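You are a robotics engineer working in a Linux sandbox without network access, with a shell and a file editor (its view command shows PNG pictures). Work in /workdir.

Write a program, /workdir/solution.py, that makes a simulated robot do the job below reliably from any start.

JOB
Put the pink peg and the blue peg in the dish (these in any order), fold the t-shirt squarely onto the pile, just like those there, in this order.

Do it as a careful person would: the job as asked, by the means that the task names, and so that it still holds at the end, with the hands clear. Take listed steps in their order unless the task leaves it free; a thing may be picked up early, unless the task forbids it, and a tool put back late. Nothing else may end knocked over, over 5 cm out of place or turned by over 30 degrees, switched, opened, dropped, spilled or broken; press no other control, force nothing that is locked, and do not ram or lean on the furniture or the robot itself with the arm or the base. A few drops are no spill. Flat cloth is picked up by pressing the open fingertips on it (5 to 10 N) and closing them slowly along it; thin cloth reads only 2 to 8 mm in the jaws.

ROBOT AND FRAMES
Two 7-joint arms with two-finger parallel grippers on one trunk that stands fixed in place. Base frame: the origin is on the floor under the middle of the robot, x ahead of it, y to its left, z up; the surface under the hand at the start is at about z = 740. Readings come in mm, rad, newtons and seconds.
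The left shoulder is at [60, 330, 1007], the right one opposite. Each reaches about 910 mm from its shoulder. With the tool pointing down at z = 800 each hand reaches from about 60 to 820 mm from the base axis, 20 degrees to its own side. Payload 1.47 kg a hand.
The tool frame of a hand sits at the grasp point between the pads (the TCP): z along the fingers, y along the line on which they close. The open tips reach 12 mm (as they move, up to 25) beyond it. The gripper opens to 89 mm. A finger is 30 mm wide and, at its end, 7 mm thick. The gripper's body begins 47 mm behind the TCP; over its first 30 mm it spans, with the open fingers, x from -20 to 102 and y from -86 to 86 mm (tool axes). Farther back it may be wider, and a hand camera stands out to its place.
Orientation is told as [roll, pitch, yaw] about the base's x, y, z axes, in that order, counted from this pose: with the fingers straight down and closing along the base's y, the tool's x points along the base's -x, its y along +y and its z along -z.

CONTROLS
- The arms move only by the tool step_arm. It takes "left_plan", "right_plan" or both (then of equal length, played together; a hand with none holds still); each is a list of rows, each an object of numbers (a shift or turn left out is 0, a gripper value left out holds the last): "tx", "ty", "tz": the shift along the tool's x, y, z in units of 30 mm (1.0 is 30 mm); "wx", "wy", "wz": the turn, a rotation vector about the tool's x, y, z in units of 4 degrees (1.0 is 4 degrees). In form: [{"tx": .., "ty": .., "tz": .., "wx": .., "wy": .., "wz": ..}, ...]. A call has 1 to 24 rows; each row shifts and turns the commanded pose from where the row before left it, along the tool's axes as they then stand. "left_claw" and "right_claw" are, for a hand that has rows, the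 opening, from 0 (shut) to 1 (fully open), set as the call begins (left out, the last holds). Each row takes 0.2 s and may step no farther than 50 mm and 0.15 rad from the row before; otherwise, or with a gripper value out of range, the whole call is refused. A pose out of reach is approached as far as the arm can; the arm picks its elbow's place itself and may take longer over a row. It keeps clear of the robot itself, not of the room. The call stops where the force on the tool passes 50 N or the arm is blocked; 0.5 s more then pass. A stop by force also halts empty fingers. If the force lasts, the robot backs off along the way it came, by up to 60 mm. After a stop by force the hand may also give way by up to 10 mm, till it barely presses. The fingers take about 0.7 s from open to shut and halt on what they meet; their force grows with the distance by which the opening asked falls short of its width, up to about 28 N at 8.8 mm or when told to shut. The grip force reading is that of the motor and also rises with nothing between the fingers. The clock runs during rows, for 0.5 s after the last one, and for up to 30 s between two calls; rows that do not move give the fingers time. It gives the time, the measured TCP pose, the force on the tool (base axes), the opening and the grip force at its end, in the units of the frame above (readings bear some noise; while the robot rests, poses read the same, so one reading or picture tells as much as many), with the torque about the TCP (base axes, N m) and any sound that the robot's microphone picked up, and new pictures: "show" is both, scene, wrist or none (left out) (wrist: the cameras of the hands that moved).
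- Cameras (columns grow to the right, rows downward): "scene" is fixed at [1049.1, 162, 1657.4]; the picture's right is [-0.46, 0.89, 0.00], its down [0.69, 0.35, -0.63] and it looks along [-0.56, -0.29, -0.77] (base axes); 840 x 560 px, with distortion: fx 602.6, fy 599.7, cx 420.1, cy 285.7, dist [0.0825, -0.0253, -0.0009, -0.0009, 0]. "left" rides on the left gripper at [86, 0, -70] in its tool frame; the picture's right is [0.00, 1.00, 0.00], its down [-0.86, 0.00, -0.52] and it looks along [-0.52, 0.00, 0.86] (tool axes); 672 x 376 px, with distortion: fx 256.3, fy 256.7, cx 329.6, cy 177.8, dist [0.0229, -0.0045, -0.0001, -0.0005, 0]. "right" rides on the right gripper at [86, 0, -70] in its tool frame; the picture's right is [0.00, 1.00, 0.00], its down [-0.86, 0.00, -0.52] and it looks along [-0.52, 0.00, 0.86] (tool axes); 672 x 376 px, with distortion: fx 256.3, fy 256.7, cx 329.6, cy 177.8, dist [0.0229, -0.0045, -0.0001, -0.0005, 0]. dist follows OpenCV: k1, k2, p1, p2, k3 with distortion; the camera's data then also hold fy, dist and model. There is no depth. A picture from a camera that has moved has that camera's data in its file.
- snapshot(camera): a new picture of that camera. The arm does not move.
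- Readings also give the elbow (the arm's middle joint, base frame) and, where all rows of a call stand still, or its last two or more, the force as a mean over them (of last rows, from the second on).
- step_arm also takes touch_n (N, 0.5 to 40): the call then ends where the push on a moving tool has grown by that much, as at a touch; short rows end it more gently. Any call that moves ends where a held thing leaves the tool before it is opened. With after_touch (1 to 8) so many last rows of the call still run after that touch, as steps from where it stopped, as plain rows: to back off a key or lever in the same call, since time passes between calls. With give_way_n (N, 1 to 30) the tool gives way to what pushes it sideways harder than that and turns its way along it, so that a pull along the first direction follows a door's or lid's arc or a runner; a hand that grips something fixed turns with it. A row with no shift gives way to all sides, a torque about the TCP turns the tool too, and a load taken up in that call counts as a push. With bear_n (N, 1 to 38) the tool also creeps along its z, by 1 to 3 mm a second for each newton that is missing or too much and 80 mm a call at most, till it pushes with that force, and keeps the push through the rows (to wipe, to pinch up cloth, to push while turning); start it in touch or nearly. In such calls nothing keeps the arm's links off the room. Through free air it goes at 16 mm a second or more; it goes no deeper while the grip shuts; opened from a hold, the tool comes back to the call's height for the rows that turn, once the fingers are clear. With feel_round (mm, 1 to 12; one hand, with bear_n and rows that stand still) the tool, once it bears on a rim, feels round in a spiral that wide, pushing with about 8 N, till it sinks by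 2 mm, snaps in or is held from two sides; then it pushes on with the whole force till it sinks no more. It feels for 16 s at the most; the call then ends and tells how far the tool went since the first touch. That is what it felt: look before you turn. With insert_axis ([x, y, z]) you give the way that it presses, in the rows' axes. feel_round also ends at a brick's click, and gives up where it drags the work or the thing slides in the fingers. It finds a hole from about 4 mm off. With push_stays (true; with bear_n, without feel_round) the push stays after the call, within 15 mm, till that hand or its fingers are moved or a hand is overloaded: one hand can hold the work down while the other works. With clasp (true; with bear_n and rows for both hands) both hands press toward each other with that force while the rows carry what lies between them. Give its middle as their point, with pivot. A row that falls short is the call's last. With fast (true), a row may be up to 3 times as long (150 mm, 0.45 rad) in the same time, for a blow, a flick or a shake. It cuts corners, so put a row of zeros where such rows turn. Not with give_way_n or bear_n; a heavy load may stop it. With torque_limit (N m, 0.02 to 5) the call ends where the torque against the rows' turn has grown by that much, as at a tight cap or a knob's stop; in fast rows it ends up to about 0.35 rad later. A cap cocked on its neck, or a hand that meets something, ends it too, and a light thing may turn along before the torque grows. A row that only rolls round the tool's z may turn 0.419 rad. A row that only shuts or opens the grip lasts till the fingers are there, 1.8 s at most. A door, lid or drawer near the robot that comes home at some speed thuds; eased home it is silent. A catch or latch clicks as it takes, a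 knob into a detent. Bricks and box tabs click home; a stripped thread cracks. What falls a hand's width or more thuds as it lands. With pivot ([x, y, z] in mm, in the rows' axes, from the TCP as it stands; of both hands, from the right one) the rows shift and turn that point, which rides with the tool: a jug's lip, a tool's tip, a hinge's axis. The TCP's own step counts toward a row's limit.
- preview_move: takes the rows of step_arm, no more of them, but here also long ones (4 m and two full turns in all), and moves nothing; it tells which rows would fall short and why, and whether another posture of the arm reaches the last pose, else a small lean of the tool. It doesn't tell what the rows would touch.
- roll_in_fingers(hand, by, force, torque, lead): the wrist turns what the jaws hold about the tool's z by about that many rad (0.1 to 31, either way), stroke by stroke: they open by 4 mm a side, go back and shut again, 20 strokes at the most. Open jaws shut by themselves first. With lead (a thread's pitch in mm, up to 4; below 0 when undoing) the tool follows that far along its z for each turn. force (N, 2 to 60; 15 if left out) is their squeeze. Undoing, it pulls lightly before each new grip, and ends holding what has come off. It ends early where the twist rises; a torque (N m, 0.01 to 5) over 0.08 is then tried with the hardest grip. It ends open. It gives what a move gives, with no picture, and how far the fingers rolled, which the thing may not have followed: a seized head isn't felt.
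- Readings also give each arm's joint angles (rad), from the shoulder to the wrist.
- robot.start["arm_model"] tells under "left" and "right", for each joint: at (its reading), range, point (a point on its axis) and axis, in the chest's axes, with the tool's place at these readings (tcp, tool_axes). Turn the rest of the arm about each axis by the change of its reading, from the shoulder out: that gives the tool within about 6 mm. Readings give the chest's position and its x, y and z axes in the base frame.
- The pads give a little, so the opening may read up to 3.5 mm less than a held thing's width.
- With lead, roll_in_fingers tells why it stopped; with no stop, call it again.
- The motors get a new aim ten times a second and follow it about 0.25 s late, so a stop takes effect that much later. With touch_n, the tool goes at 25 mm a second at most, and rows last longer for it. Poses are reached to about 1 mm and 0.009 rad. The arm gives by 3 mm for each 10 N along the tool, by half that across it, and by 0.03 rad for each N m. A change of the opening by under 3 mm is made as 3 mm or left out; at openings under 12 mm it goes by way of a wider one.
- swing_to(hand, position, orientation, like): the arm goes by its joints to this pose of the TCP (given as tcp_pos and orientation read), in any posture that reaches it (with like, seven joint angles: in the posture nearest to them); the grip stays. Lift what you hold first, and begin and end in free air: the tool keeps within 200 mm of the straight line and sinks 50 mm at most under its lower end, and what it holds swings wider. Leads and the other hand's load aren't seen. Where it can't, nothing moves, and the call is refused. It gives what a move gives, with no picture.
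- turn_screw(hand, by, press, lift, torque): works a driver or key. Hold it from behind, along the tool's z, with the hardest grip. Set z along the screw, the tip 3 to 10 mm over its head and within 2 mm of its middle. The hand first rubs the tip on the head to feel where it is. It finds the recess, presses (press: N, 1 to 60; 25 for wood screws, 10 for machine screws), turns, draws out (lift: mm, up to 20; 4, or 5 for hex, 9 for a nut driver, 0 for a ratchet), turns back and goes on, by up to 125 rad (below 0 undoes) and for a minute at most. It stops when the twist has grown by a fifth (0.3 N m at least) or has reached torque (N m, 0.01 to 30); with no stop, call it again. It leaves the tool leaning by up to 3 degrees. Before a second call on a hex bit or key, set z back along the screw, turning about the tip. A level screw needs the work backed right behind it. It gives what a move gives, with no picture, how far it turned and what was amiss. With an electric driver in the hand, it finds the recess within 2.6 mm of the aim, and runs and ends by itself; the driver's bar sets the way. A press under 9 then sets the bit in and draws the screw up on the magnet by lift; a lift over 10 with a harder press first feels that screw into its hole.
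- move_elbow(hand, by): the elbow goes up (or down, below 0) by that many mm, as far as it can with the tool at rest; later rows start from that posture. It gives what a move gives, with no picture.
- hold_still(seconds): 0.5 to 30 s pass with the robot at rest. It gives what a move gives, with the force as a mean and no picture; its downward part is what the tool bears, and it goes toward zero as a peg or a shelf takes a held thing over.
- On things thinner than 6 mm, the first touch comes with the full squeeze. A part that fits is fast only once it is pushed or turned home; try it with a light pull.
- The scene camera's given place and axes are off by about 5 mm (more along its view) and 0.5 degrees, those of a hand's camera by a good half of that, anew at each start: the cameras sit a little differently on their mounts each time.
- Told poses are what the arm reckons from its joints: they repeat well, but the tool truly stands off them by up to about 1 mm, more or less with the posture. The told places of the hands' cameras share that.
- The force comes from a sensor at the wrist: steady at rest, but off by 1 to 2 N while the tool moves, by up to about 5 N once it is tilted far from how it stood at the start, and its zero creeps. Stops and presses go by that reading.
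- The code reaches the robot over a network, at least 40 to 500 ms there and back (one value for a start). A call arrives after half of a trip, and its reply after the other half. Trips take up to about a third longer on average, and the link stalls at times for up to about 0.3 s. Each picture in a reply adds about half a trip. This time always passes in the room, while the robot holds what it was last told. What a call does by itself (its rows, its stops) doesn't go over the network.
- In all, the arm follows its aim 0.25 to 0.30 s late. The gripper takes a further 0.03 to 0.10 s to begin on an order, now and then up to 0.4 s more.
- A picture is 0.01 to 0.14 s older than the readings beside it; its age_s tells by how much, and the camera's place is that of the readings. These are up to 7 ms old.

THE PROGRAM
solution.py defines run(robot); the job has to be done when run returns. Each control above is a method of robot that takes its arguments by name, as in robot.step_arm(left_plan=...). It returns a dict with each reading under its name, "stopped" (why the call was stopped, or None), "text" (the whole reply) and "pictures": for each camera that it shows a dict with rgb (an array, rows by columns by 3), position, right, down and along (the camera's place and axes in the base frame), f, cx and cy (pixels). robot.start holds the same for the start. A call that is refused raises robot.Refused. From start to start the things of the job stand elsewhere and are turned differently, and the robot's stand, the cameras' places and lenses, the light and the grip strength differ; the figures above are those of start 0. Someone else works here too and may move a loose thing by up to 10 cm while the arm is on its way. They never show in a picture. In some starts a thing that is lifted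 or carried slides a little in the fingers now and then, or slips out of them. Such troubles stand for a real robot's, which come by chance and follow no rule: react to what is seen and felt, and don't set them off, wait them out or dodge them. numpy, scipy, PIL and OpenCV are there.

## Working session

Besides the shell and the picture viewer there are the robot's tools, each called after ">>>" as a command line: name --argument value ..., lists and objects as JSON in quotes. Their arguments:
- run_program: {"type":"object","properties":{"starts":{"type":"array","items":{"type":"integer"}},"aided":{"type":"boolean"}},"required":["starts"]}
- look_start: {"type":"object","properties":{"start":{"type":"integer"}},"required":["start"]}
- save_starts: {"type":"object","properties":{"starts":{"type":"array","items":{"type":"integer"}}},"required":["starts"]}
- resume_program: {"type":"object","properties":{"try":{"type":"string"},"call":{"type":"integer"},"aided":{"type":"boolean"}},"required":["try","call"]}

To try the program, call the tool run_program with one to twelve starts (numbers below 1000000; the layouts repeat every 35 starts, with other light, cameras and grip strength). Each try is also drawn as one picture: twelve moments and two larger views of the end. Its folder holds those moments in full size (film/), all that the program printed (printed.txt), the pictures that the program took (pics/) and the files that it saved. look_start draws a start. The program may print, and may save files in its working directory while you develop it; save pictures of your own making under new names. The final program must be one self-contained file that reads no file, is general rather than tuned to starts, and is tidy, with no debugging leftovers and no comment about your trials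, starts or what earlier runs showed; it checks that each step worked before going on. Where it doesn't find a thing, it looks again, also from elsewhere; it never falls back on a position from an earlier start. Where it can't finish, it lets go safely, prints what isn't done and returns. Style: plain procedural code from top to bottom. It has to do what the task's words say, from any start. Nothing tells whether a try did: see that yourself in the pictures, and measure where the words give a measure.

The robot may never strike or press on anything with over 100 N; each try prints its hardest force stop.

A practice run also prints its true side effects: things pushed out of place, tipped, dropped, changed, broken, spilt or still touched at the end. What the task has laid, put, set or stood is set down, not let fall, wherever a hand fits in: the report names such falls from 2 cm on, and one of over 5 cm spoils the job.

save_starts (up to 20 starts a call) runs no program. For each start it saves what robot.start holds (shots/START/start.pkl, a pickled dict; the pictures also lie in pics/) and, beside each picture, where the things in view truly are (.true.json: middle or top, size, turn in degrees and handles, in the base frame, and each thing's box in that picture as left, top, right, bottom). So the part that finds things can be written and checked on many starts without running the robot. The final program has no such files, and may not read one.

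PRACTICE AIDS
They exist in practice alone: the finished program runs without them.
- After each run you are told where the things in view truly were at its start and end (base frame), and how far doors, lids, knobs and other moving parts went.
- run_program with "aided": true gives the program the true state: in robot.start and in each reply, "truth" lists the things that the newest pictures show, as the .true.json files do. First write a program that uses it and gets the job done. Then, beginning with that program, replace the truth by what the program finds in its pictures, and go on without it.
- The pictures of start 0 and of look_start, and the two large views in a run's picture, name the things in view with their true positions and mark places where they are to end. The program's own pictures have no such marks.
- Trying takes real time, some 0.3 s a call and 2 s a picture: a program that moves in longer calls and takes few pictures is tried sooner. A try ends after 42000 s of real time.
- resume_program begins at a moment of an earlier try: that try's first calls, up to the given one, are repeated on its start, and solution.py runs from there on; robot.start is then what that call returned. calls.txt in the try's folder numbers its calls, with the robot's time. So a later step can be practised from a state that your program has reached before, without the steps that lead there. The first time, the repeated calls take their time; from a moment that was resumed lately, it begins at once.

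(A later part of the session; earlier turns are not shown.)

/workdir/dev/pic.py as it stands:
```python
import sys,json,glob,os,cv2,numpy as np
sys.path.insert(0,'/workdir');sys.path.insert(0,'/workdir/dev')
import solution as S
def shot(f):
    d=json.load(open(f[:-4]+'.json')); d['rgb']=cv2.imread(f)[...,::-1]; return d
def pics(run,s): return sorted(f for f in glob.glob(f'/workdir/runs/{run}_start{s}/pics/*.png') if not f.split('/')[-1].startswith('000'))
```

>>> run_program --starts '[1424,1427,1405,1423,1416,1432,1419,1414,1429,1406,1433,1411]'

```text
start 1424: the program ran to its end; ended at 344 s after 195 calls; force stops 0; side effects: none; picture: runs/061_start1424/film.png
truly, at the start (base frame, mm): pink peg middle [267.0, 218.0, 754.0], turned -89.0 degrees; line dish top [457.0, 294.0, 744.0], turned 96.0 degrees; blue peg middle [337.0, 219.0, 754.0], turned -89.0 degrees; red t-shirt middle [687.0, -444.0, 772.0], its own corners (two of the hem, then the upper outer ends) [[608.0, -452.0, 741.0], [680.0, -441.0, 741.0], [740.0, -541.0, 741.0], [629.0, -369.0, 741.0]], the middle of its top edge [771.0, -464.0, 745.0], 21% lying open; folded yellow t-shirt middle [364.0, -353.0, 771.0], turned -80.0 degrees; folded blue t-shirt middle [375.0, -341.0, 750.0], turned -83.0 degrees; wooden mat middle [302.0, 219.0, 743.0], turned -89.0 degrees; dish middle [457.0, 294.0, 760.0], turned 96.0 degrees
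truly, at the end (base frame, mm): pink peg middle [444.0, 291.0, 752.0], turned -84.0 degrees; line dish top [459.0, 294.0, 744.0], turned 96.0 degrees; blue peg middle [473.0, 294.0, 752.0], turned -83.0 degrees; red t-shirt middle [360.0, -353.0, 795.0], its own corners (two of the hem, then the upper outer ends) [[430.0, -305.0, 786.0], [451.0, -429.0, 793.0], [427.0, -366.0, 789.0], [352.0, -344.0, 799.0]], the middle of its top edge [479.0, -325.0, 778.0], 30% lying open; folded yellow t-shirt middle [363.0, -352.0, 771.0], turned -80.0 degrees; folded blue t-shirt middle [375.0, -341.0, 750.0], turned -83.0 degrees
Not done with the t-shirt: laying it squarely on the pile failed.

start 1427: the program ran to its end; ended at 349 s after 192 calls; force stops 0; side effects: none; picture: runs/061_start1427/film.png
truly, at the start (base frame, mm): pink peg middle [310.0, 332.0, 754.0], turned -44.0 degrees; line dish top [511.0, 389.0, 744.0], turned -93.0 degrees; blue peg middle [358.0, 383.0, 754.0], turned -44.0 degrees; red t-shirt middle [634.0, -376.0, 772.0], its own corners (two of the hem, then the upper outer ends) [[554.0, -377.0, 741.0], [627.0, -372.0, 741.0], [679.0, -476.0, 741.0], [582.0, -296.0, 741.0]], the middle of its top edge [716.0, -402.0, 745.0], 20% lying open; folded yellow t-shirt middle [349.0, -295.0, 771.0], turned -97.0 degrees; folded blue t-shirt middle [359.0, -298.0, 750.0], turned -99.0 degrees; dish middle [511.0, 389.0, 760.0], turned -93.0 degrees; wooden mat middle [334.0, 357.0, 743.0], turned -44.0 degrees
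truly, at the end (base frame, mm): pink peg middle [483.0, 391.0, 752.0], turned 88.0 degrees; line dish top [505.0, 390.0, 744.0], turned -92.0 degrees; blue peg middle [513.0, 394.0, 752.0], turned 88.0 degrees; red t-shirt middle [344.0, -296.0, 796.0], its own corners (two of the hem, then the upper outer ends) [[442.0, -220.0, 793.0], [419.0, -347.0, 787.0], [353.0, -365.0, 794.0], [350.0, -281.0, 786.0]], the middle of its top edge [465.0, -307.0, 784.0], 28% lying open; dish middle [505.0, 390.0, 760.0], turned -92.0 degrees; wooden mat middle [335.0, 348.0, 743.0], turned -44.0 degrees

start 1405: the program ran to its end; ended at 333 s after 189 calls; force stops 0; side effects: none; picture: runs/061_start1405/film.png
truly, at the start (base frame, mm): pink peg middle [375.0, 213.0, 754.0], turned 64.0 degrees; line dish top [553.0, 301.0, 744.0], turned -69.0 degrees; blue peg middle [312.0, 243.0, 754.0], turned 64.0 degrees; red t-shirt middle [731.0, -472.0, 772.0], its own corners (two of the hem, then the upper outer ends) [[652.0, -478.0, 741.0], [724.0, -469.0, 741.0], [781.0, -571.0, 741.0], [676.0, -396.0, 741.0]], the middle of its top edge [815.0, -494.0, 745.0], 20% lying open; folded yellow t-shirt middle [403.0, -331.0, 771.0], turned -87.0 degrees; folded blue t-shirt middle [415.0, -325.0, 750.0], turned -89.0 degrees; wooden mat middle [344.0, 228.0, 743.0], turned 64.0 degrees; dish middle [553.0, 301.0, 760.0], turned -69.0 degrees
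truly, at the end (base frame, mm): pink peg middle [536.0, 292.0, 752.0], turned -71.0 degrees; line dish top [552.0, 301.0, 744.0], turned -69.0 degrees; blue peg middle [566.0, 302.0, 752.0], turned -69.0 degrees; red t-shirt middle [399.0, -328.0, 796.0], its own corners (two of the hem, then the upper outer ends) [[475.0, -272.0, 789.0], [460.0, -376.0, 789.0], [446.0, -396.0, 797.0], [414.0, -331.0, 796.0]], the middle of its top edge [523.0, -307.0, 773.0], 29% lying open; folded yellow t-shirt middle [403.0, -331.0, 771.0], turned -87.0 degrees; folded blue t-shirt middle [415.0, -325.0, 750.0], turned -89.0 degrees

start 1423: the program ran to its end; ended at 353 s after 205 calls; force stops 0; side effects: none; picture: runs/061_start1423/film.png
truly, at the start (base frame, mm): pink peg middle [290.0, 409.0, 754.0], turned -162.0 degrees; line dish top [544.0, 271.0, 744.0], turned -106.0 degrees; blue peg middle [312.0, 343.0, 754.0], turned -162.0 degrees; red t-shirt middle [712.0, -413.0, 772.0], its own corners (two of the hem, then the upper outer ends) [[636.0, -390.0, 741.0], [707.0, -408.0, 741.0], [724.0, -523.0, 741.0], [688.0, -322.0, 741.0]], the middle of its top edge [783.0, -464.0, 745.0], 20% lying open; folded yellow t-shirt middle [353.0, -319.0, 771.0], turned -96.0 degrees; folded blue t-shirt middle [363.0, -322.0, 750.0], turned -99.0 degrees; dish middle [544.0, 271.0, 760.0], turned -106.0 degrees; wooden mat middle [301.0, 376.0, 743.0], turned -162.0 degrees
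truly, at the end (base frame, mm): pink peg middle [532.0, 275.0, 752.0], turned -106.0 degrees; line dish top [545.0, 270.0, 744.0], turned -107.0 degrees; blue peg middle [560.0, 266.0, 752.0], turned -106.0 degrees; red t-shirt middle [338.0, -316.0, 797.0], its own corners (two of the hem, then the upper outer ends) [[444.0, -282.0, 792.0], [429.0, -403.0, 789.0], [369.0, -340.0, 798.0], [333.0, -271.0, 798.0]], the middle of its top edge [448.0, -318.0, 784.0], 28% lying open; wooden mat middle [302.0, 376.0, 743.0], turned -162.0 degrees; folded yellow t-shirt middle [353.0, -319.0, 771.0], turned -96.0 degrees

start 1416: the program ran to its end; ended at 397 s after 199 calls; force stops 0; side effects: none; picture: runs/061_start1416/film.png
truly, at the start (base frame, mm): pink peg middle [335.0, 284.0, 754.0], turned 29.0 degrees; line dish top [489.0, 312.0, 744.0], turned -82.0 degrees; blue peg middle [301.0, 345.0, 754.0], turned 29.0 degrees; red t-shirt middle [682.0, -352.0, 772.0], its own corners (two of the hem, then the upper outer ends) [[605.0, -332.0, 741.0], [676.0, -347.0, 741.0], [698.0, -461.0, 741.0], [653.0, -262.0, 741.0]], the middle of its top edge [755.0, -399.0, 745.0], 21% lying open; dish middle [489.0, 312.0, 760.0], turned -82.0 degrees; folded yellow t-shirt middle [361.0, -294.0, 771.0], turned -85.0 degrees; wooden mat middle [318.0, 314.0, 743.0], turned 29.0 degrees; folded blue t-shirt middle [373.0, -286.0, 750.0], turned -87.0 degrees
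truly, at the end (base frame, mm): pink peg middle [476.0, 306.0, 752.0], turned -82.0 degrees; line dish top [490.0, 312.0, 744.0], turned -82.0 degrees; blue peg middle [505.0, 312.0, 752.0], turned -80.0 degrees; red t-shirt middle [349.0, -299.0, 797.0], its own corners (two of the hem, then the upper outer ends) [[427.0, -259.0, 786.0], [453.0, -350.0, 786.0], [383.0, -337.0, 803.0], [366.0, -266.0, 803.0]], the middle of its top edge [461.0, -287.0, 783.0], 26% lying open

start 1432: the program ran to its end; ended at 329 s after 203 calls; force stops 0; side effects: none; picture: runs/061_start1432/film.png
truly, at the start (base frame, mm): pink peg middle [347.0, 149.0, 754.0], turned -83.0 degrees; line dish top [561.0, 186.0, 744.0], turned -79.0 degrees; blue peg middle [416.0, 158.0, 754.0], turned -83.0 degrees; red t-shirt middle [755.0, -572.0, 772.0], its own corners (two of the hem, then the upper outer ends) [[676.0, -569.0, 741.0], [749.0, -567.0, 741.0], [795.0, -675.0, 741.0], [708.0, -490.0, 741.0]], the middle of its top edge [836.0, -602.0, 745.0], 21% lying open; folded yellow t-shirt middle [435.0, -405.0, 771.0], turned -92.0 degrees; wooden mat middle [381.0, 154.0, 743.0], turned -83.0 degrees; folded blue t-shirt middle [445.0, -404.0, 750.0], turned -95.0 degrees; dish middle [561.0, 186.0, 760.0], turned -79.0 degrees
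truly, at the end (base frame, mm): pink peg middle [543.0, 182.0, 752.0], turned -78.0 degrees; line dish top [560.0, 186.0, 744.0], turned -79.0 degrees; blue peg middle [573.0, 187.0, 752.0], turned -78.0 degrees; red t-shirt middle [423.0, -402.0, 795.0], its own corners (two of the hem, then the upper outer ends) [[529.0, -295.0, 771.0], [514.0, -433.0, 793.0], [442.0, -445.0, 790.0], [414.0, -381.0, 795.0]], the middle of its top edge [532.0, -406.0, 783.0], 28% lying open; folded yellow t-shirt middle [435.0, -405.0, 771.0], turned -92.0 degrees; folded blue t-shirt middle [445.0, -404.0, 750.0], turned -95.0 degrees

start 1419: the program ran to its end; ended at 439 s after 209 calls; force stops 0; side effects: none; picture: runs/061_start1419/film.png
truly, at the start (base frame, mm): pink peg middle [332.0, 116.0, 754.0], turned -17.0 degrees; line dish top [557.0, 101.0, 744.0], turned -79.0 degrees; blue peg middle [353.0, 183.0, 754.0], turned -17.0 degrees; red t-shirt middle [711.0, -599.0, 772.0], its own corners (two of the hem, then the upper outer ends) [[634.0, -584.0, 741.0], [706.0, -594.0, 741.0], [735.0, -707.0, 741.0], [677.0, -511.0, 741.0]], the middle of its top edge [787.0, -642.0, 745.0], 21% lying open; dish middle [557.0, 101.0, 760.0], turned -79.0 degrees; wooden mat middle [343.0, 149.0, 743.0], turned -17.0 degrees; folded yellow t-shirt middle [411.0, -578.0, 771.0], turned -71.0 degrees; folded blue t-shirt middle [420.0, -568.0, 750.0], turned -74.0 degrees
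truly, at the end (base frame, mm): pink peg middle [540.0, 97.0, 752.0], turned -79.0 degrees; line dish top [557.0, 101.0, 744.0], turned -79.0 degrees; blue peg middle [569.0, 103.0, 752.0], turned -79.0 degrees; red t-shirt middle [409.0, -587.0, 795.0], its own corners (two of the hem, then the upper outer ends) [[460.0, -515.0, 788.0], [500.0, -635.0, 794.0], [474.0, -617.0, 783.0], [422.0, -557.0, 789.0]], the middle of its top edge [524.0, -542.0, 775.0], 30% lying open; folded yellow t-shirt middle [411.0, -582.0, 771.0], turned -69.0 degrees; folded blue t-shirt middle [420.0, -576.0, 750.0], turned -70.0 degrees

start 1414: the program ran to its end; ended at 369 s after 210 calls; force stops 0; side effects: none; picture: runs/061_start1414/film.png
truly, at the start (base frame, mm): pink peg middle [273.0, 164.0, 754.0], turned -114.0 degrees; line dish top [486.0, 82.0, 744.0], turned -98.0 degrees; blue peg middle [337.0, 135.0, 754.0], turned -114.0 degrees; red t-shirt middle [720.0, -598.0, 772.0], its own corners (two of the hem, then the upper outer ends) [[642.0, -616.0, 741.0], [712.0, -596.0, 741.0], [785.0, -687.0, 741.0], [653.0, -531.0, 741.0]], the middle of its top edge [806.0, -607.0, 745.0], 21% lying open; dish middle [486.0, 82.0, 760.0], turned -98.0 degrees; wooden mat middle [305.0, 150.0, 743.0], turned -114.0 degrees; folded yellow t-shirt middle [352.0, -591.0, 771.0], turned -103.0 degrees; folded blue t-shirt middle [362.0, -592.0, 750.0], turned -105.0 degrees
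truly, at the end (base frame, mm): pink peg middle [469.0, 83.0, 752.0], turned -99.0 degrees; line dish top [486.0, 82.0, 744.0], turned -98.0 degrees; blue peg middle [498.0, 79.0, 752.0], turned -97.0 degrees; red t-shirt middle [355.0, -585.0, 796.0], its own corners (two of the hem, then the upper outer ends) [[452.0, -566.0, 791.0], [423.0, -643.0, 790.0], [361.0, -641.0, 790.0], [379.0, -544.0, 802.0]], the middle of its top edge [470.0, -598.0, 777.0], 27% lying open; folded yellow t-shirt middle [352.0, -591.0, 771.0], turned -103.0 degrees; folded blue t-shirt middle [362.0, -598.0, 750.0], turned -103.0 degrees

start 1429: the program ran to its end; ended at 340 s after 185 calls; force stops 0; side effects: none; picture: runs/061_start1429/film.png
truly, at the start (base frame, mm): pink peg middle [355.0, 514.0, 754.0], turned -20.0 degrees; line dish top [608.0, 588.0, 744.0], turned -93.0 degrees; blue peg middle [380.0, 580.0, 754.0], turned -20.0 degrees; red t-shirt middle [727.0, -136.0, 772.0], its own corners (two of the hem, then the upper outer ends) [[656.0, -172.0, 741.0], [719.0, -136.0, 741.0], [811.0, -207.0, 741.0], [646.0, -87.0, 741.0]], the middle of its top edge [813.0, -124.0, 745.0], 21% lying open; folded yellow t-shirt middle [431.0, 7.0, 771.0], turned -60.0 degrees; folded blue t-shirt middle [437.0, 12.0, 750.0], turned -63.0 degrees; wooden mat middle [368.0, 547.0, 743.0], turned -20.0 degrees; dish middle [608.0, 588.0, 760.0], turned -93.0 degrees
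truly, at the end (base frame, mm): pink peg middle [593.0, 589.0, 752.0], turned 87.0 degrees; line dish top [608.0, 588.0, 744.0], turned -93.0 degrees; blue peg middle [623.0, 588.0, 752.0], turned 87.0 degrees; red t-shirt middle [421.0, 1.0, 797.0], its own corners (two of the hem, then the upper outer ends) [[477.0, 95.0, 787.0], [503.0, 4.0, 792.0], [448.0, -33.0, 790.0], [428.0, 23.0, 796.0]], the middle of its top edge [521.0, 61.0, 783.0], 28% lying open; wooden mat middle [368.0, 549.0, 743.0], turned -20.0 degrees; dish middle [608.0, 588.0, 760.0], turned -93.0 degrees

start 1406: the program ran to its end; ended at 336 s after 198 calls; force stops 0; side effects: none; picture: runs/061_start1406/film.png
truly, at the start (base frame, mm): pink peg middle [324.0, 598.0, 754.0], turned -108.0 degrees; line dish top [539.0, 518.0, 744.0], turned -101.0 degrees; blue peg middle [390.0, 576.0, 754.0], turned -108.0 degrees; red t-shirt middle [697.0, -201.0, 772.0], its own corners (two of the hem, then the upper outer ends) [[618.0, -194.0, 741.0], [691.0, -197.0, 741.0], [732.0, -306.0, 741.0], [655.0, -117.0, 741.0]], the middle of its top edge [777.0, -236.0, 745.0], 21% lying open; folded yellow t-shirt middle [396.0, -110.0, 771.0], turned -86.0 degrees; folded blue t-shirt middle [408.0, -103.0, 750.0], turned -89.0 degrees; wooden mat middle [357.0, 587.0, 743.0], turned -108.0 degrees
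truly, at the end (base frame, mm): pink peg middle [513.0, 527.0, 752.0], turned -101.0 degrees; line dish top [533.0, 519.0, 744.0], turned -101.0 degrees; blue peg middle [540.0, 520.0, 752.0], turned -99.0 degrees; red t-shirt middle [384.0, -110.0, 798.0], its own corners (two of the hem, then the upper outer ends) [[441.0, -64.0, 790.0], [452.0, -135.0, 788.0], [393.0, -165.0, 797.0], [392.0, -72.0, 806.0]], the middle of its top edge [508.0, -100.0, 783.0], 27% lying open; wooden mat middle [357.0, 587.0, 743.0], turned -108.0 degrees; dish middle [533.0, 519.0, 760.0], turned -101.0 degrees

start 1433: the program ran to its end; ended at 312 s after 184 calls; force stops 0; side effects: none; picture: runs/061_start1433/film.png
truly, at the start (base frame, mm): pink peg middle [279.0, 323.0, 754.0], turned -116.0 degrees; line dish top [490.0, 335.0, 744.0], turned -95.0 degrees; blue peg middle [342.0, 293.0, 754.0], turned -116.0 degrees; red t-shirt middle [730.0, -404.0, 772.0], its own corners (two of the hem, then the upper outer ends) [[654.0, -425.0, 741.0], [723.0, -402.0, 741.0], [799.0, -490.0, 741.0], [660.0, -340.0, 741.0]], the middle of its top edge [817.0, -408.0, 745.0], 20% lying open; folded yellow t-shirt middle [375.0, -276.0, 771.0], turned -110.0 degrees; folded blue t-shirt middle [384.0, -272.0, 750.0], turned -113.0 degrees; wooden mat middle [311.0, 308.0, 743.0], turned -116.0 degrees; dish middle [490.0, 335.0, 760.0], turned -95.0 degrees
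truly, at the end (base frame, mm): pink peg middle [468.0, 338.0, 752.0], turned -96.0 degrees; line dish top [487.0, 335.0, 744.0], turned -95.0 degrees; blue peg middle [498.0, 335.0, 752.0], turned -97.0 degrees; red t-shirt middle [362.0, -265.0, 795.0], its own corners (two of the hem, then the upper outer ends) [[484.0, -236.0, 787.0], [399.0, -398.0, 747.0], [382.0, -249.0, 806.0], [353.0, -274.0, 796.0]], the middle of its top edge [473.0, -287.0, 783.0], 30% lying open; dish middle [487.0, 335.0, 760.0], turned -95.0 degrees
Not done with the t-shirt: laying it squarely on the pile failed.

start 1411: the program ran to its end; ended at 327 s after 189 calls; force stops 0; side effects: none; picture: runs/061_start1411/film.png
truly, at the start (base frame, mm): pink peg middle [279.0, 207.0, 754.0], turned -103.0 degrees; line dish top [527.0, 271.0, 744.0], turned -80.0 degrees; blue peg middle [348.0, 192.0, 754.0], turned -103.0 degrees; red t-shirt middle [694.0, -474.0, 772.0], its own corners (two of the hem, then the upper outer ends) [[615.0, -484.0, 741.0], [687.0, -471.0, 741.0], [749.0, -570.0, 741.0], [634.0, -401.0, 741.0]], the middle of its top edge [779.0, -492.0, 745.0], 20% lying open; wooden mat middle [314.0, 200.0, 743.0], turned -103.0 degrees; folded yellow t-shirt middle [330.0, -396.0, 771.0], turned -92.0 degrees; folded blue t-shirt middle [340.0, -395.0, 750.0], turned -95.0 degrees; dish middle [527.0, 271.0, 760.0], turned -80.0 degrees
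truly, at the end (base frame, mm): pink peg middle [514.0, 267.0, 752.0], turned -80.0 degrees; line dish top [528.0, 271.0, 744.0], turned -80.0 degrees; blue peg middle [543.0, 274.0, 752.0], turned -80.0 degrees; red t-shirt middle [324.0, -396.0, 798.0], its own corners (two of the hem, then the upper outer ends) [[388.0, -353.0, 786.0], [394.0, -423.0, 787.0], [338.0, -390.0, 807.0], [329.0, -378.0, 802.0]], the middle of its top edge [450.0, -401.0, 775.0], 28% lying open; folded yellow t-shirt middle [330.0, -396.0, 771.0], turned -92.0 degrees; folded blue t-shirt middle [340.0, -395.0, 750.0], turned -95.0 degrees
```

```bash
cd /workdir && python dev/meas.py 061 1424:363:-352:-80 1427:349:-295:-97 1405:403:-331:-87 1423:353:-319:-96 1416:361:-294:-85 1432:435:-405:-92 1419:411:-582:-69 1414:352:-591:-103 1429:431:7:-60 1406:396:-110:-86 1433:375:-276:-110 1411:330:-396:-92; ls viz | head -30; sed -n 200,620p solution.py
```

```text
1424 side -1 near -105 far 126 right -105 left 105  size 231x210  worst edge 11 bulge 21 L [ 85  91  95  95  97  99 101 103 104 100] R [ 87  86  88  91  95  96 104 103  96  83]
1427 side 1 near -106 far 128 right -92 left 100  size 234x193  worst edge 13 bulge 13 L [80 86 85 87 92 96 98 99 99 95] R [90 87 88 89 89 89 90 92 90 85]
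1405 side -1 near -110 far 127 right -95 left 109  size 237x204  worst edge 14 bulge 11 L [ 94  91  94  97 100 102 105 108 107 104] R [76 93 90 87 86 85 88 83 74 69]
1423 side 1 near -112 far 107 right -101 left 103  size 220x204  worst edge 8 bulge 8 L [ 93  93  95  98  98 100 102 102  98  92] R [ 95  89  89  91  93  97 100 100  96  84]
1416 side -1 near -115 far 114 right -99 left 86  size 230x186  worst edge 7 bulge 11 L [80 80 81 81 81 83 86 86 82 83] R [90 89 91 93 95 96 98 98 98 91]
1432 side 1 near -117 far 112 right -96 left 113  size 229x209  worst edge 18 bulge 4 L [ 91  92  99 101 104 107 110 110 113 111] R [96 95 95 94 91 90 90 87 84 80]
1419 side -1 near -109 far 127 right -107 left 91  size 237x198  worst edge 13 bulge 11 L [76 80 84 86 87 88 90 88 88 88] R [ 97 101 100 101 102 105 107 103  97  92]
1414 side -1 near -102 far 124 right -85 left 105  size 227x190  worst edge 12 bulge 4 L [ 84  91  91  91  95  97 101 104 104 104] R [80 84 85 83 82 80 79 79 78 76]
1429 side -1 near -116 far 115 right -99 left 94  size 232x194  worst edge 5 bulge 7 L [89 86 89 91 90 92 93 94 91 91] R [91 91 93 94 94 95 97 99 97 93]
1406 side 1 near -111 far 123 right -88 left 96  size 234x184  worst edge 8 bulge 10 L [88 89 88 90 93 95 96 93 89 86] R [87 86 84 83 83 82 84 85 78 74]
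1433 side -1 near -116 far 112 right -107 left 108  size 229x215  worst edge 13 bulge 34 L [ 97  98  99 102 102 104 105 107 107 104] R [ 93  96  99 102 105 107 104 102  98  61]
1411 side 1 near -106 far 127 right -92 left 92  size 234x184  worst edge 13 bulge 8 L [76 77 84 88 89 90 88 91 90 89] R [83 92 92 91 90 91 91 90 89 87]
a.jpg
dish31.jpg
end27.jpg
meas31.jpg
meas32.jpg
s0.jpg
s1.jpg
s2.jpg
side27.jpg
side31.jpg
            stations[hand] += [begin + leg * k / count for k in range(1, count + 1)]
    rows = {hand: [] for hand in paths}
    for hand, poses in stations.items():
        for a, b in zip(poses, poses[1:]):
            axes = tool_axes(a[3], a[4:])
            turn = Rotation.from_matrix(axes.T @ tool_axes(b[3], b[4:])).as_rotvec(degrees=True)
            values = [*(axes.T @ (b[:3] - a[:3]) / 30), *(turn / 4)]
            rows[hand].append(dict(zip(("tx", "ty", "tz", "wx", "wy", "wz"), map(float, values))))
    if opening is not None:
        options.update({hand + "_claw": min(1.0, opening / FULL_OPENING) for hand in paths})
    for first in range(0, len(rows[hand]), 24):
        reply = call("step_arm", **{hand + "_plan": rows[hand][first:first + 24] for hand in paths}, **options)
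        if reply["stopped"]:
            return False
    return all(length(pose_of(hand)[:3] - paths[hand][-1][:3]) < 15 for hand in paths)


def set_jaws(hands, opening):
    call("step_arm", **{hand + "_plan": [{"tx": 0.0}] for hand in hands},
         **{hand + "_claw": opening / FULL_OPENING for hand in hands})


def lift(hands, by):
    move({hand: higher(hand, pose_of(hand), by) for hand in hands})


def feel_down(hand, lowest, force=3.0):
    """Lowers the hand till it touches, at most to the pose `lowest`."""
    move({hand: lowest}, step=5, touch_n=force)


def swing(hand, goal):
    """Takes an empty hand clear of the table and on to the pose, the arm ending in its plain posture.

    A hand that is hemmed in first draws back in a straight line toward its own side.
    """
    if length(pose_of(hand) - goal) < 8:
        return True
    if pose_of(hand)[2] < CLEAR - 30:
        lift([hand], CLEAR - pose_of(hand)[2])
    orientation = Rotation.from_matrix(tool_axes(goal[3], goal[4:]) @ TOOL_DOWN).as_euler("xyz")
    for _ in range(4):
        if pose_of(hand)[2] >= CLEAR - 30 and not call(
                "swing_to", hand=hand, position=goal[:3].tolist(), orientation=orientation.tolist(),
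                like=plain_posture(hand, goal))["stopped"]:
            return length(pose_of(hand)[:3] - goal[:3]) < 15
        back = np.array([450, 250 * OUTWARD[hand], CLEAR + 150]) - pose_of(hand)[:3]
        move({hand: pose_of(hand) + [*(back * min(1, 100 / length(back))), 0, 0, 0]})
    return False


def approach(hand, pose):
    """Brings an empty hand to stand above the pose."""
    return swing(hand, higher(hand, pose, max(0.0, CLEAR - pose[2])))


def park(hand):
    """Takes a hand out to its own side, away from the other hand and its camera's view."""
    side = OUTWARD[hand]
    swing(hand, make_pose(hand, [400, 680 * side, 1020], 45 * side, [0, 0]))


# ---------------------------------------------------------------- seeing

def to_table(cells):
    return np.asarray(cells, float) * CELL + CORNER


def view_pose(hand, xy, height):
    """A pose from which the hand's camera looks straight down on xy, or as nearly so as the arm reaches."""
    place = np.array([max(xy[0] - 65, 290), xy[1]])
    for slant in np.arange(31, 56, 1.0):
        pose = make_pose(hand, [*place, TABLE + height], 0, [slant, 0])
        if overreach(hand, pose) <= 0:
            break
        place = place - 12 * unit(bearing(place - SHOULDER[hand][:2]))
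    return pose


def picture(camera):
    """A new picture, with each pixel's colour relative to the table's: log red/green, log blue/green, log green."""
    shot = dict(call("snapshot", camera=camera)["pictures"][camera])
    logs = np.log(cv2.GaussianBlur(shot["rgb"].astype(np.float32), (0, 0), 0.7) + 6)
    tints = np.dstack([logs[..., 0] - logs[..., 1], logs[..., 2] - logs[..., 1], logs[..., 1]])
    seen = flatten(shot, tints, TABLE)[::4, 20:380:4].reshape(-1, 3)
    seen = seen[np.isfinite(seen[:, 0])]
    wood = np.array([0.15, -0.28, 5.1])
    for spread in (0.22, 0.12, 0.08):
        close = (np.abs(seen - wood) < [spread, spread, 3 * spread]).all(axis=1)
        if close.sum() > 30:
            wood = np.median(seen[close], axis=0)
    shot["tints"] = (tints - wood).astype(np.float32)
    return shot


def flatten(shot, image, z):
    """The image as a map of the level plane at z (columns along x, rows along y); nan where unseen."""
    x, y = np.meshgrid(*[CORNER[k] + CELL * np.arange(MAP_SIZE[k], dtype=np.float32) for k in (0, 1)])
    offset = np.dstack([x, y, np.full_like(x, z)]) - np.float32(shot["position"])
    u, v, depth = (offset @ np.float32(shot[axis]) for axis in ("right", "down", "along"))
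    u, v = u / np.maximum(depth, 1), v / np.maximum(depth, 1)
    square = np.minimum(u * u + v * v, 3)
    k1, k2, p1, p2, k3 = shot.get("dist", [0] * 5)
    radial = 1 + square * (k1 + square * (k2 + square * k3))
    column = shot["cx"] + shot["f"] * (u * radial + 2 * p1 * u * v + p2 * (square + 2 * u * u))
    row = shot["cy"] + shot.get("fy", shot["f"]) * (v * radial + p1 * (square + 2 * v * v) + 2 * p2 * u * v)
    column[square >= 3] = -10
    return cv2.remap(image, column.astype(np.float32), row.astype(np.float32), cv2.INTER_LINEAR,
                     borderValue=(np.nan,) * 3)


def colour_mask(shot, colour, z):
    """Maps of where the plane at z has that colour, and of where it is out of sight."""
    tints = flatten(shot, shot["tints"], z)
    red, blue, light = tints[..., 0], tints[..., 1], tints[..., 2]
    mask = {"red": (red > 0.24) & (blue > -0.12) & (blue < 0.12 + 0.45 * red),
            "pink": (red > 0.18) & (blue > 0.17 + 0.35 * red),
            "blue": (red < -0.3) & (blue > 0.48) & (blue > 0.15 - 0.6 * red),
            "green": (red < -0.24) & (blue < 0.15 - 0.6 * red) & (light > -1.3),
            "yellow": (blue < -0.27) & (red < 0.14) & (red > -0.2) & (light > -0.8)}[colour]
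    return mask.astype(np.uint8), np.isnan(red)


def patches(shot, colour, z, least):
    """The patches of that colour from `least` mm² on, the largest first."""
    mask, unseen = colour_mask(shot, colour, z)
    mask = cv2.medianBlur(mask, 3)
    mask = cv2.morphologyEx(mask, cv2.MORPH_CLOSE, np.ones((5, 5)))
    unseen = cv2.dilate(unseen.astype(np.uint8), np.ones((5, 5)), borderValue=1)
    found = []
    for contour in cv2.findContours(mask, cv2.RETR_EXTERNAL, cv2.CHAIN_APPROX_NONE)[0]:
        area = cv2.contourArea(contour) * CELL ** 2
        if area >= least:
            outline = to_table(contour[:, 0])
            middle, sides, angle = cv2.minAreaRect(outline.astype(np.float32))
            found.append({"outline": outline, "area": area, "middle": np.array(middle),
                          "long": max(sides) + CELL, "short": min(sides) + CELL,
                          "axis": (angle if sides[0] > sides[1] else angle + 90) % 180,
                          "cut": bool(unseen[contour[:, 0, 1], contour[:, 0, 0]].any())})
    return sorted(found, key=lambda patch: -patch["area"])


def distance_inside(patch, xy):
    return cv2.pointPolygonTest(patch["outline"].astype(np.float32), tuple(map(float, xy)), True)


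def see_peg(shot, colour):
    piles = patches(shot, "yellow", TABLE + 20, 8000)
    for patch in patches(shot, colour, TABLE + 16, 500):
        if (70 < patch["long"] < 135 and patch["short"] < 36 and not patch["cut"]
                and all(distance_inside(pile, patch["middle"]) < -40 for pile in piles)):
            return patch
    return None


def see_dish(shot):
    for patch in patches(shot, "green", TABLE + 40, 3500):
        if 125 < patch["long"] < 200 and 70 < patch["short"] < 135 and not patch["cut"]:
            return patch
    return None


def see_pile(shot):
    for patch in patches(shot, "yellow", TABLE + 38, 25000):
        if patch["long"] < 290 and patch["area"] > 0.75 * patch["long"] * patch["short"] and not patch["cut"]:
            return patch
    return None


def look(xy, height=480):
    """A picture of the table about xy, with the other arm out of the way."""
    hand = nearer_hand(xy)
    park(OTHER[hand])
    swing(hand, view_pose(hand, xy, height))
    if opening_of(hand) < FULL_OPENING - 5:
        set_jaws([hand], FULL_OPENING)
    return picture(hand)


def nearer_hand(xy):
    return "left" if xy[1] > 0 else "right"


def search(see, hint):
    """Looks for a thing about `hint` and then over the whole table. Gives what `see` finds, or None."""
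    places = [(480, y) for y in (400, -400, 0, 700, -650)] + [(720, y) for y in (-400, 400, 0)]
    for xy in [hint] + sorted(places, key=lambda place: length(np.subtract(place, hint))):
        found = see(look(xy))
        if found is not None:
            return found
    return see(picture("scene"))


# ---------------------------------------------------------------- the pegs

def hover_over(hand, thing, see, height, opening):
    """Follows a thing till the hand stands over it, headed along it, and the camera confirms its place."""
    for _ in range(4):
        heading = jaw_heading(hand, thing["middle"], thing["axis"] + 90)
        lean = tips_at(hand, thing["middle"], TABLE + height, heading, opening, level=True)[4:]
        pose = tips_at(hand, thing["middle"] - 1.2 * lean, TABLE + height, heading, opening, level=True)
        if holds_peg(hand) or length(pose_of(hand) - pose) < 60:
            move({hand: pose})
        else:
            swing(hand, pose)
        seen = see(picture(hand))
        if seen is None:
            return None
        steady = length(seen["middle"] - thing["middle"]) < 15 and abs(wrap(2 * (seen["axis"] - thing["axis"]))) < 24
        thing = seen
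        if steady:
            return thing
    return None


def holds_peg(hand):
    return 9 < opening_of(hand) < 24


def pick_peg(hand, peg, colour, opening, force):
    """True if the hand ends with the peg lifted."""
    park(OTHER[hand])
    set_jaws([hand], opening)
    peg = hover_over(hand, peg, lambda shot: see_peg(shot, colour), 120, opening)
    if peg is None:
        return False
    heading = jaw_heading(hand, peg["middle"], peg["axis"] + 90, near=pose_of(hand)[3])
    grasp = tips_at(hand, peg["middle"], TABLE, heading, opening, level=True)
    move({hand: [raised(grasp, 60), raised(grasp, 30)]})
    feel_down(hand, raised(grasp, -4), force)
    height = pose_of(hand)[2] - grasp[2]
    if height < 17:
        lift([hand], 2.5 if height < 10 else 0.5)
        set_jaws([hand], 0)
        if not holds_peg(hand):
            set_jaws([hand], opening)
    lift([hand], 110)
    return holds_peg(hand)


def place_peg(hand, dish, aside):
    """Sets the held peg down in the dish, `aside` from its middle line. False if the dish isn't there."""
    dish = hover_over(hand, dish, see_dish, 170, 16)
    if dish is None:
        return False
    if holds_peg(hand):
        across = unit(dish["axis"] + 90)
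        spot = dish["middle"] + aside * across * np.sign(across @ unit(now["dish_side"]))
        heading = jaw_heading(hand, spot, dish["axis"] + 90, near=pose_of(hand)[3])
        set_down(hand, tips_at(hand, spot, TABLE, heading, 16, level=True))
    return True


def set_down(hand, floor):
    move({hand: [raised(floor, 80), raised(floor, 50)]})
    feel_down(hand, raised(floor, -4))
    set_jaws([hand], 25)
    lift([hand], 110)


def peg_in_dish(peg, dish):
    ends = [peg["middle"] + k * 40 * unit(peg["axis"]) - dish["middle"] for k in (-1, 1)]
    return all(abs(end @ unit(dish["axis"])) < 72 and abs(end @ unit(dish["axis"] + 90)) < 42 for end in ends)


def put_peg_in_dish(colour, aside):
    """True once the peg is seen lying in the dish."""
    for grip in (*PEG_GRIPS, None):
        dish = search(see_dish, now["dish"])
        if dish is None:
            return False
        now["dish"] = dish["middle"]
        now.setdefault("dish_side", dish["axis"] + 90)
        see = lambda shot: see_peg(shot, colour)
        peg = see(picture(nearer_hand(dish["middle"]))) or search(see, dish["middle"] - [150, 0])
        if peg is None:
            return False
        now["mat"].setdefault(colour, peg["middle"])
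        if peg_in_dish(peg, dish):
            return True
        hand = nearer_hand((peg["middle"] + dish["middle"]) / 2)
        if grip and pick_peg(hand, peg, colour, *grip) and not place_peg(hand, dish, aside):
            move({hand: view_pose(hand, dish["middle"], 420)})
            dish = see_dish(picture(hand))
            if dish is None or not place_peg(hand, dish, aside):
                heading = jaw_heading(hand, peg["middle"], peg["axis"] + 90)
                back = tips_at(hand, peg["middle"], TABLE, heading, 16, level=True)
                move({hand: raised(back, 130)})
                set_down(hand, back)
    return False


# ---------------------------------------------------------------- handling cloth

def tips_of(hand):
    pose = pose_of(hand)
    return pose[:3] + tool_axes(pose[3], pose[4:])[:, 2] * tip_reach(opening_of(hand))


def holds_cloth(hands, least=0.8):
    return all(opening_of(hand) > least for hand in hands)


def pinch_pose(hand, xy, heading, opening, toe, crowded):
    """The pose for a pinch, turned from the heading where that spares the hand much leaning.

    Close beside the other hand, it turns only the way that leaves room between the two.
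    """
    turns = [turn for turn in range(-40, 41, 10) if not crowded or turn * OUTWARD[hand] >= 0]
    poses = {turn: tips_at(hand, xy, TABLE, heading + turn, opening, True, toe) for turn in turns}
    strain = lambda pose: max(length(pose[4:]) - 20, 0) + max(overreach(hand, pose), 0)
    return poses[min(poses, key=lambda turn: abs(turn) / 2 + strain(poses[turn]))]


def pinch(grips, opening=44.0, thick=15.0, toes=UPRIGHT):
    """Pinches the cloth; grips gives each hand's place and heading. True if every hand holds some."""
    crowded = len(grips) == 2 and length(grips["left"][0] - grips["right"][0]) < 200
    lowest = {hand: pinch_pose(hand, *grips[hand], opening, toes[hand], crowded) for hand in grips}
    for hand in BOTH:
        if hand not in grips:
            park(hand)
    if not all(approach(hand, lowest[hand]) for hand in sorted(grips, key=lambda hand: -pose_of(hand)[2])):
        return False
    move({hand: [higher(hand, pose, thick + 45), higher(hand, pose, thick)] for hand, pose in lowest.items()},
         step=35, opening=opening)
    if now["reading"]["stopped"]:
        return False
    for hand, pose in lowest.items():
        feel_down(hand, raised(pose, -6))
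    lift(grips, -2)
    set_jaws(grips, 0)
    return holds_cloth(grips)


def carry(routes, headings=None, toes=UPRIGHT, **options):
    """Takes the fingertips through the points (x, y, z) of each hand's route."""
    headings = headings or {hand: pose_of(hand)[3] for hand in routes}
    return move({hand: [tips_at(hand, point[:2], point[2], headings[hand], toe=toes[hand]) for point in route]
                 for hand, route in routes.items()}, **options)


def let_go(hands, onward=(0, 0), opening=34.0, rise=0.0):
    """Opens, strokes the pinched edge flat along `onward` and leaves upward.

    A `rise` before the stroke frees a finger that a corner of the cloth has curled round.
    """
    set_jaws(hands, opening)
    if rise:
        lift(hands, rise)
    stroke = np.array([*onward, 3, 0, 0, 0])
    move({hand: [higher(hand, pose_of(hand) + share * stroke, by) for share, by in ((1, 0), (1.3, 40), (1.3, 115))]
          for hand in hands}, step=40)


def gable(hand, goal, rest):
    """The route that turns a pinched edge over and lays it at the goal, `rest` above the table."""
    begin = tips_of(hand)[:2]
    peak = 0.4 * length(goal - begin)
    return np.array([[*(begin + share * (goal - begin)), TABLE + rest + height * peak]
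                     for share, height in ((0.1, 0.4), (0.4, 0.95), (0.6, 0.95), (0.88, 0.42), (1, 0))])


# ---------------------------------------------------------------- measuring the shirt

def place_in(frame, along, across):
    """A frame is an origin and an angle; `along` runs from the collar toward the hem, `across` to the left."""
    return frame[0] + along * unit(frame[1]) + across * unit(frame[1] + 90)


def seen_from(frame, points):
    return (np.asarray(points) - frame[0]) @ np.array([unit(frame[1]), unit(frame[1] + 90)]).T


def side_routes(frame, stations):
    """Routes for both hands from stations (along, half their distance, height)."""
    return {hand: [[*place_in(frame, along, side * half), z] for along, half, z in stations]
            for hand, side in OUTWARD.items()}


def side_headings(frame):
    return {hand: frame[1] + 90 * side for hand, side in OUTWARD.items()}


def spans(points, axis, stations):
    """The outline's least and greatest coordinate on `axis` at each station of the other axis."""
    bands = [points[np.abs(points[:, 1 - axis] - station) < 3, axis] for station in stations]
    return np.array([(band.min(), band.max()) if len(band) else (0, 0) for band in bands])


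def side_edge(frame, outline, side, stations):
    """How far out the outline reaches on that side (1 left, -1 right) at each station along the frame."""
    return side * spans(seen_from(frame, outline), 1, stations)[:, max(side, 0)]


def ends_of(frame, outline):
    """Where the outline begins along the frame, and where the middle part of its other end lies."""
    points = seen_from(frame, outline)
    return points[:, 0].min(), np.median(spans(points, 0, np.linspace(-70, 70, 9))[:, 1])


def shifted(frame, stations, offsets):
    """The frame moved onto the line that best fits the sideways offsets at these stations."""
    slope, offset = stats.theilslopes(offsets, stations, method="joint")[:2]
    return place_in(frame, 0, offset), frame[1] + np.degrees(np.arctan(slope))


def centred(frame, outline, first, last):
    """The frame moved onto the outline's middle line between two stations along it."""
    stations = np.linspace(first, last, 15)
    for _ in range(2):
        frame = shifted(frame, stations, spans(seen_from(frame, outline), 1, stations).mean(axis=1))
    return frame


def outermost(outline, direction):
    return outline[np.argmax(outline @ unit(direction))]


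def far_corners(outline):
    """The two points of the outline that lie farthest apart, the left one first."""
    hull = cv2.convexHull(outline.astype(np.float32))[:, 0]
```

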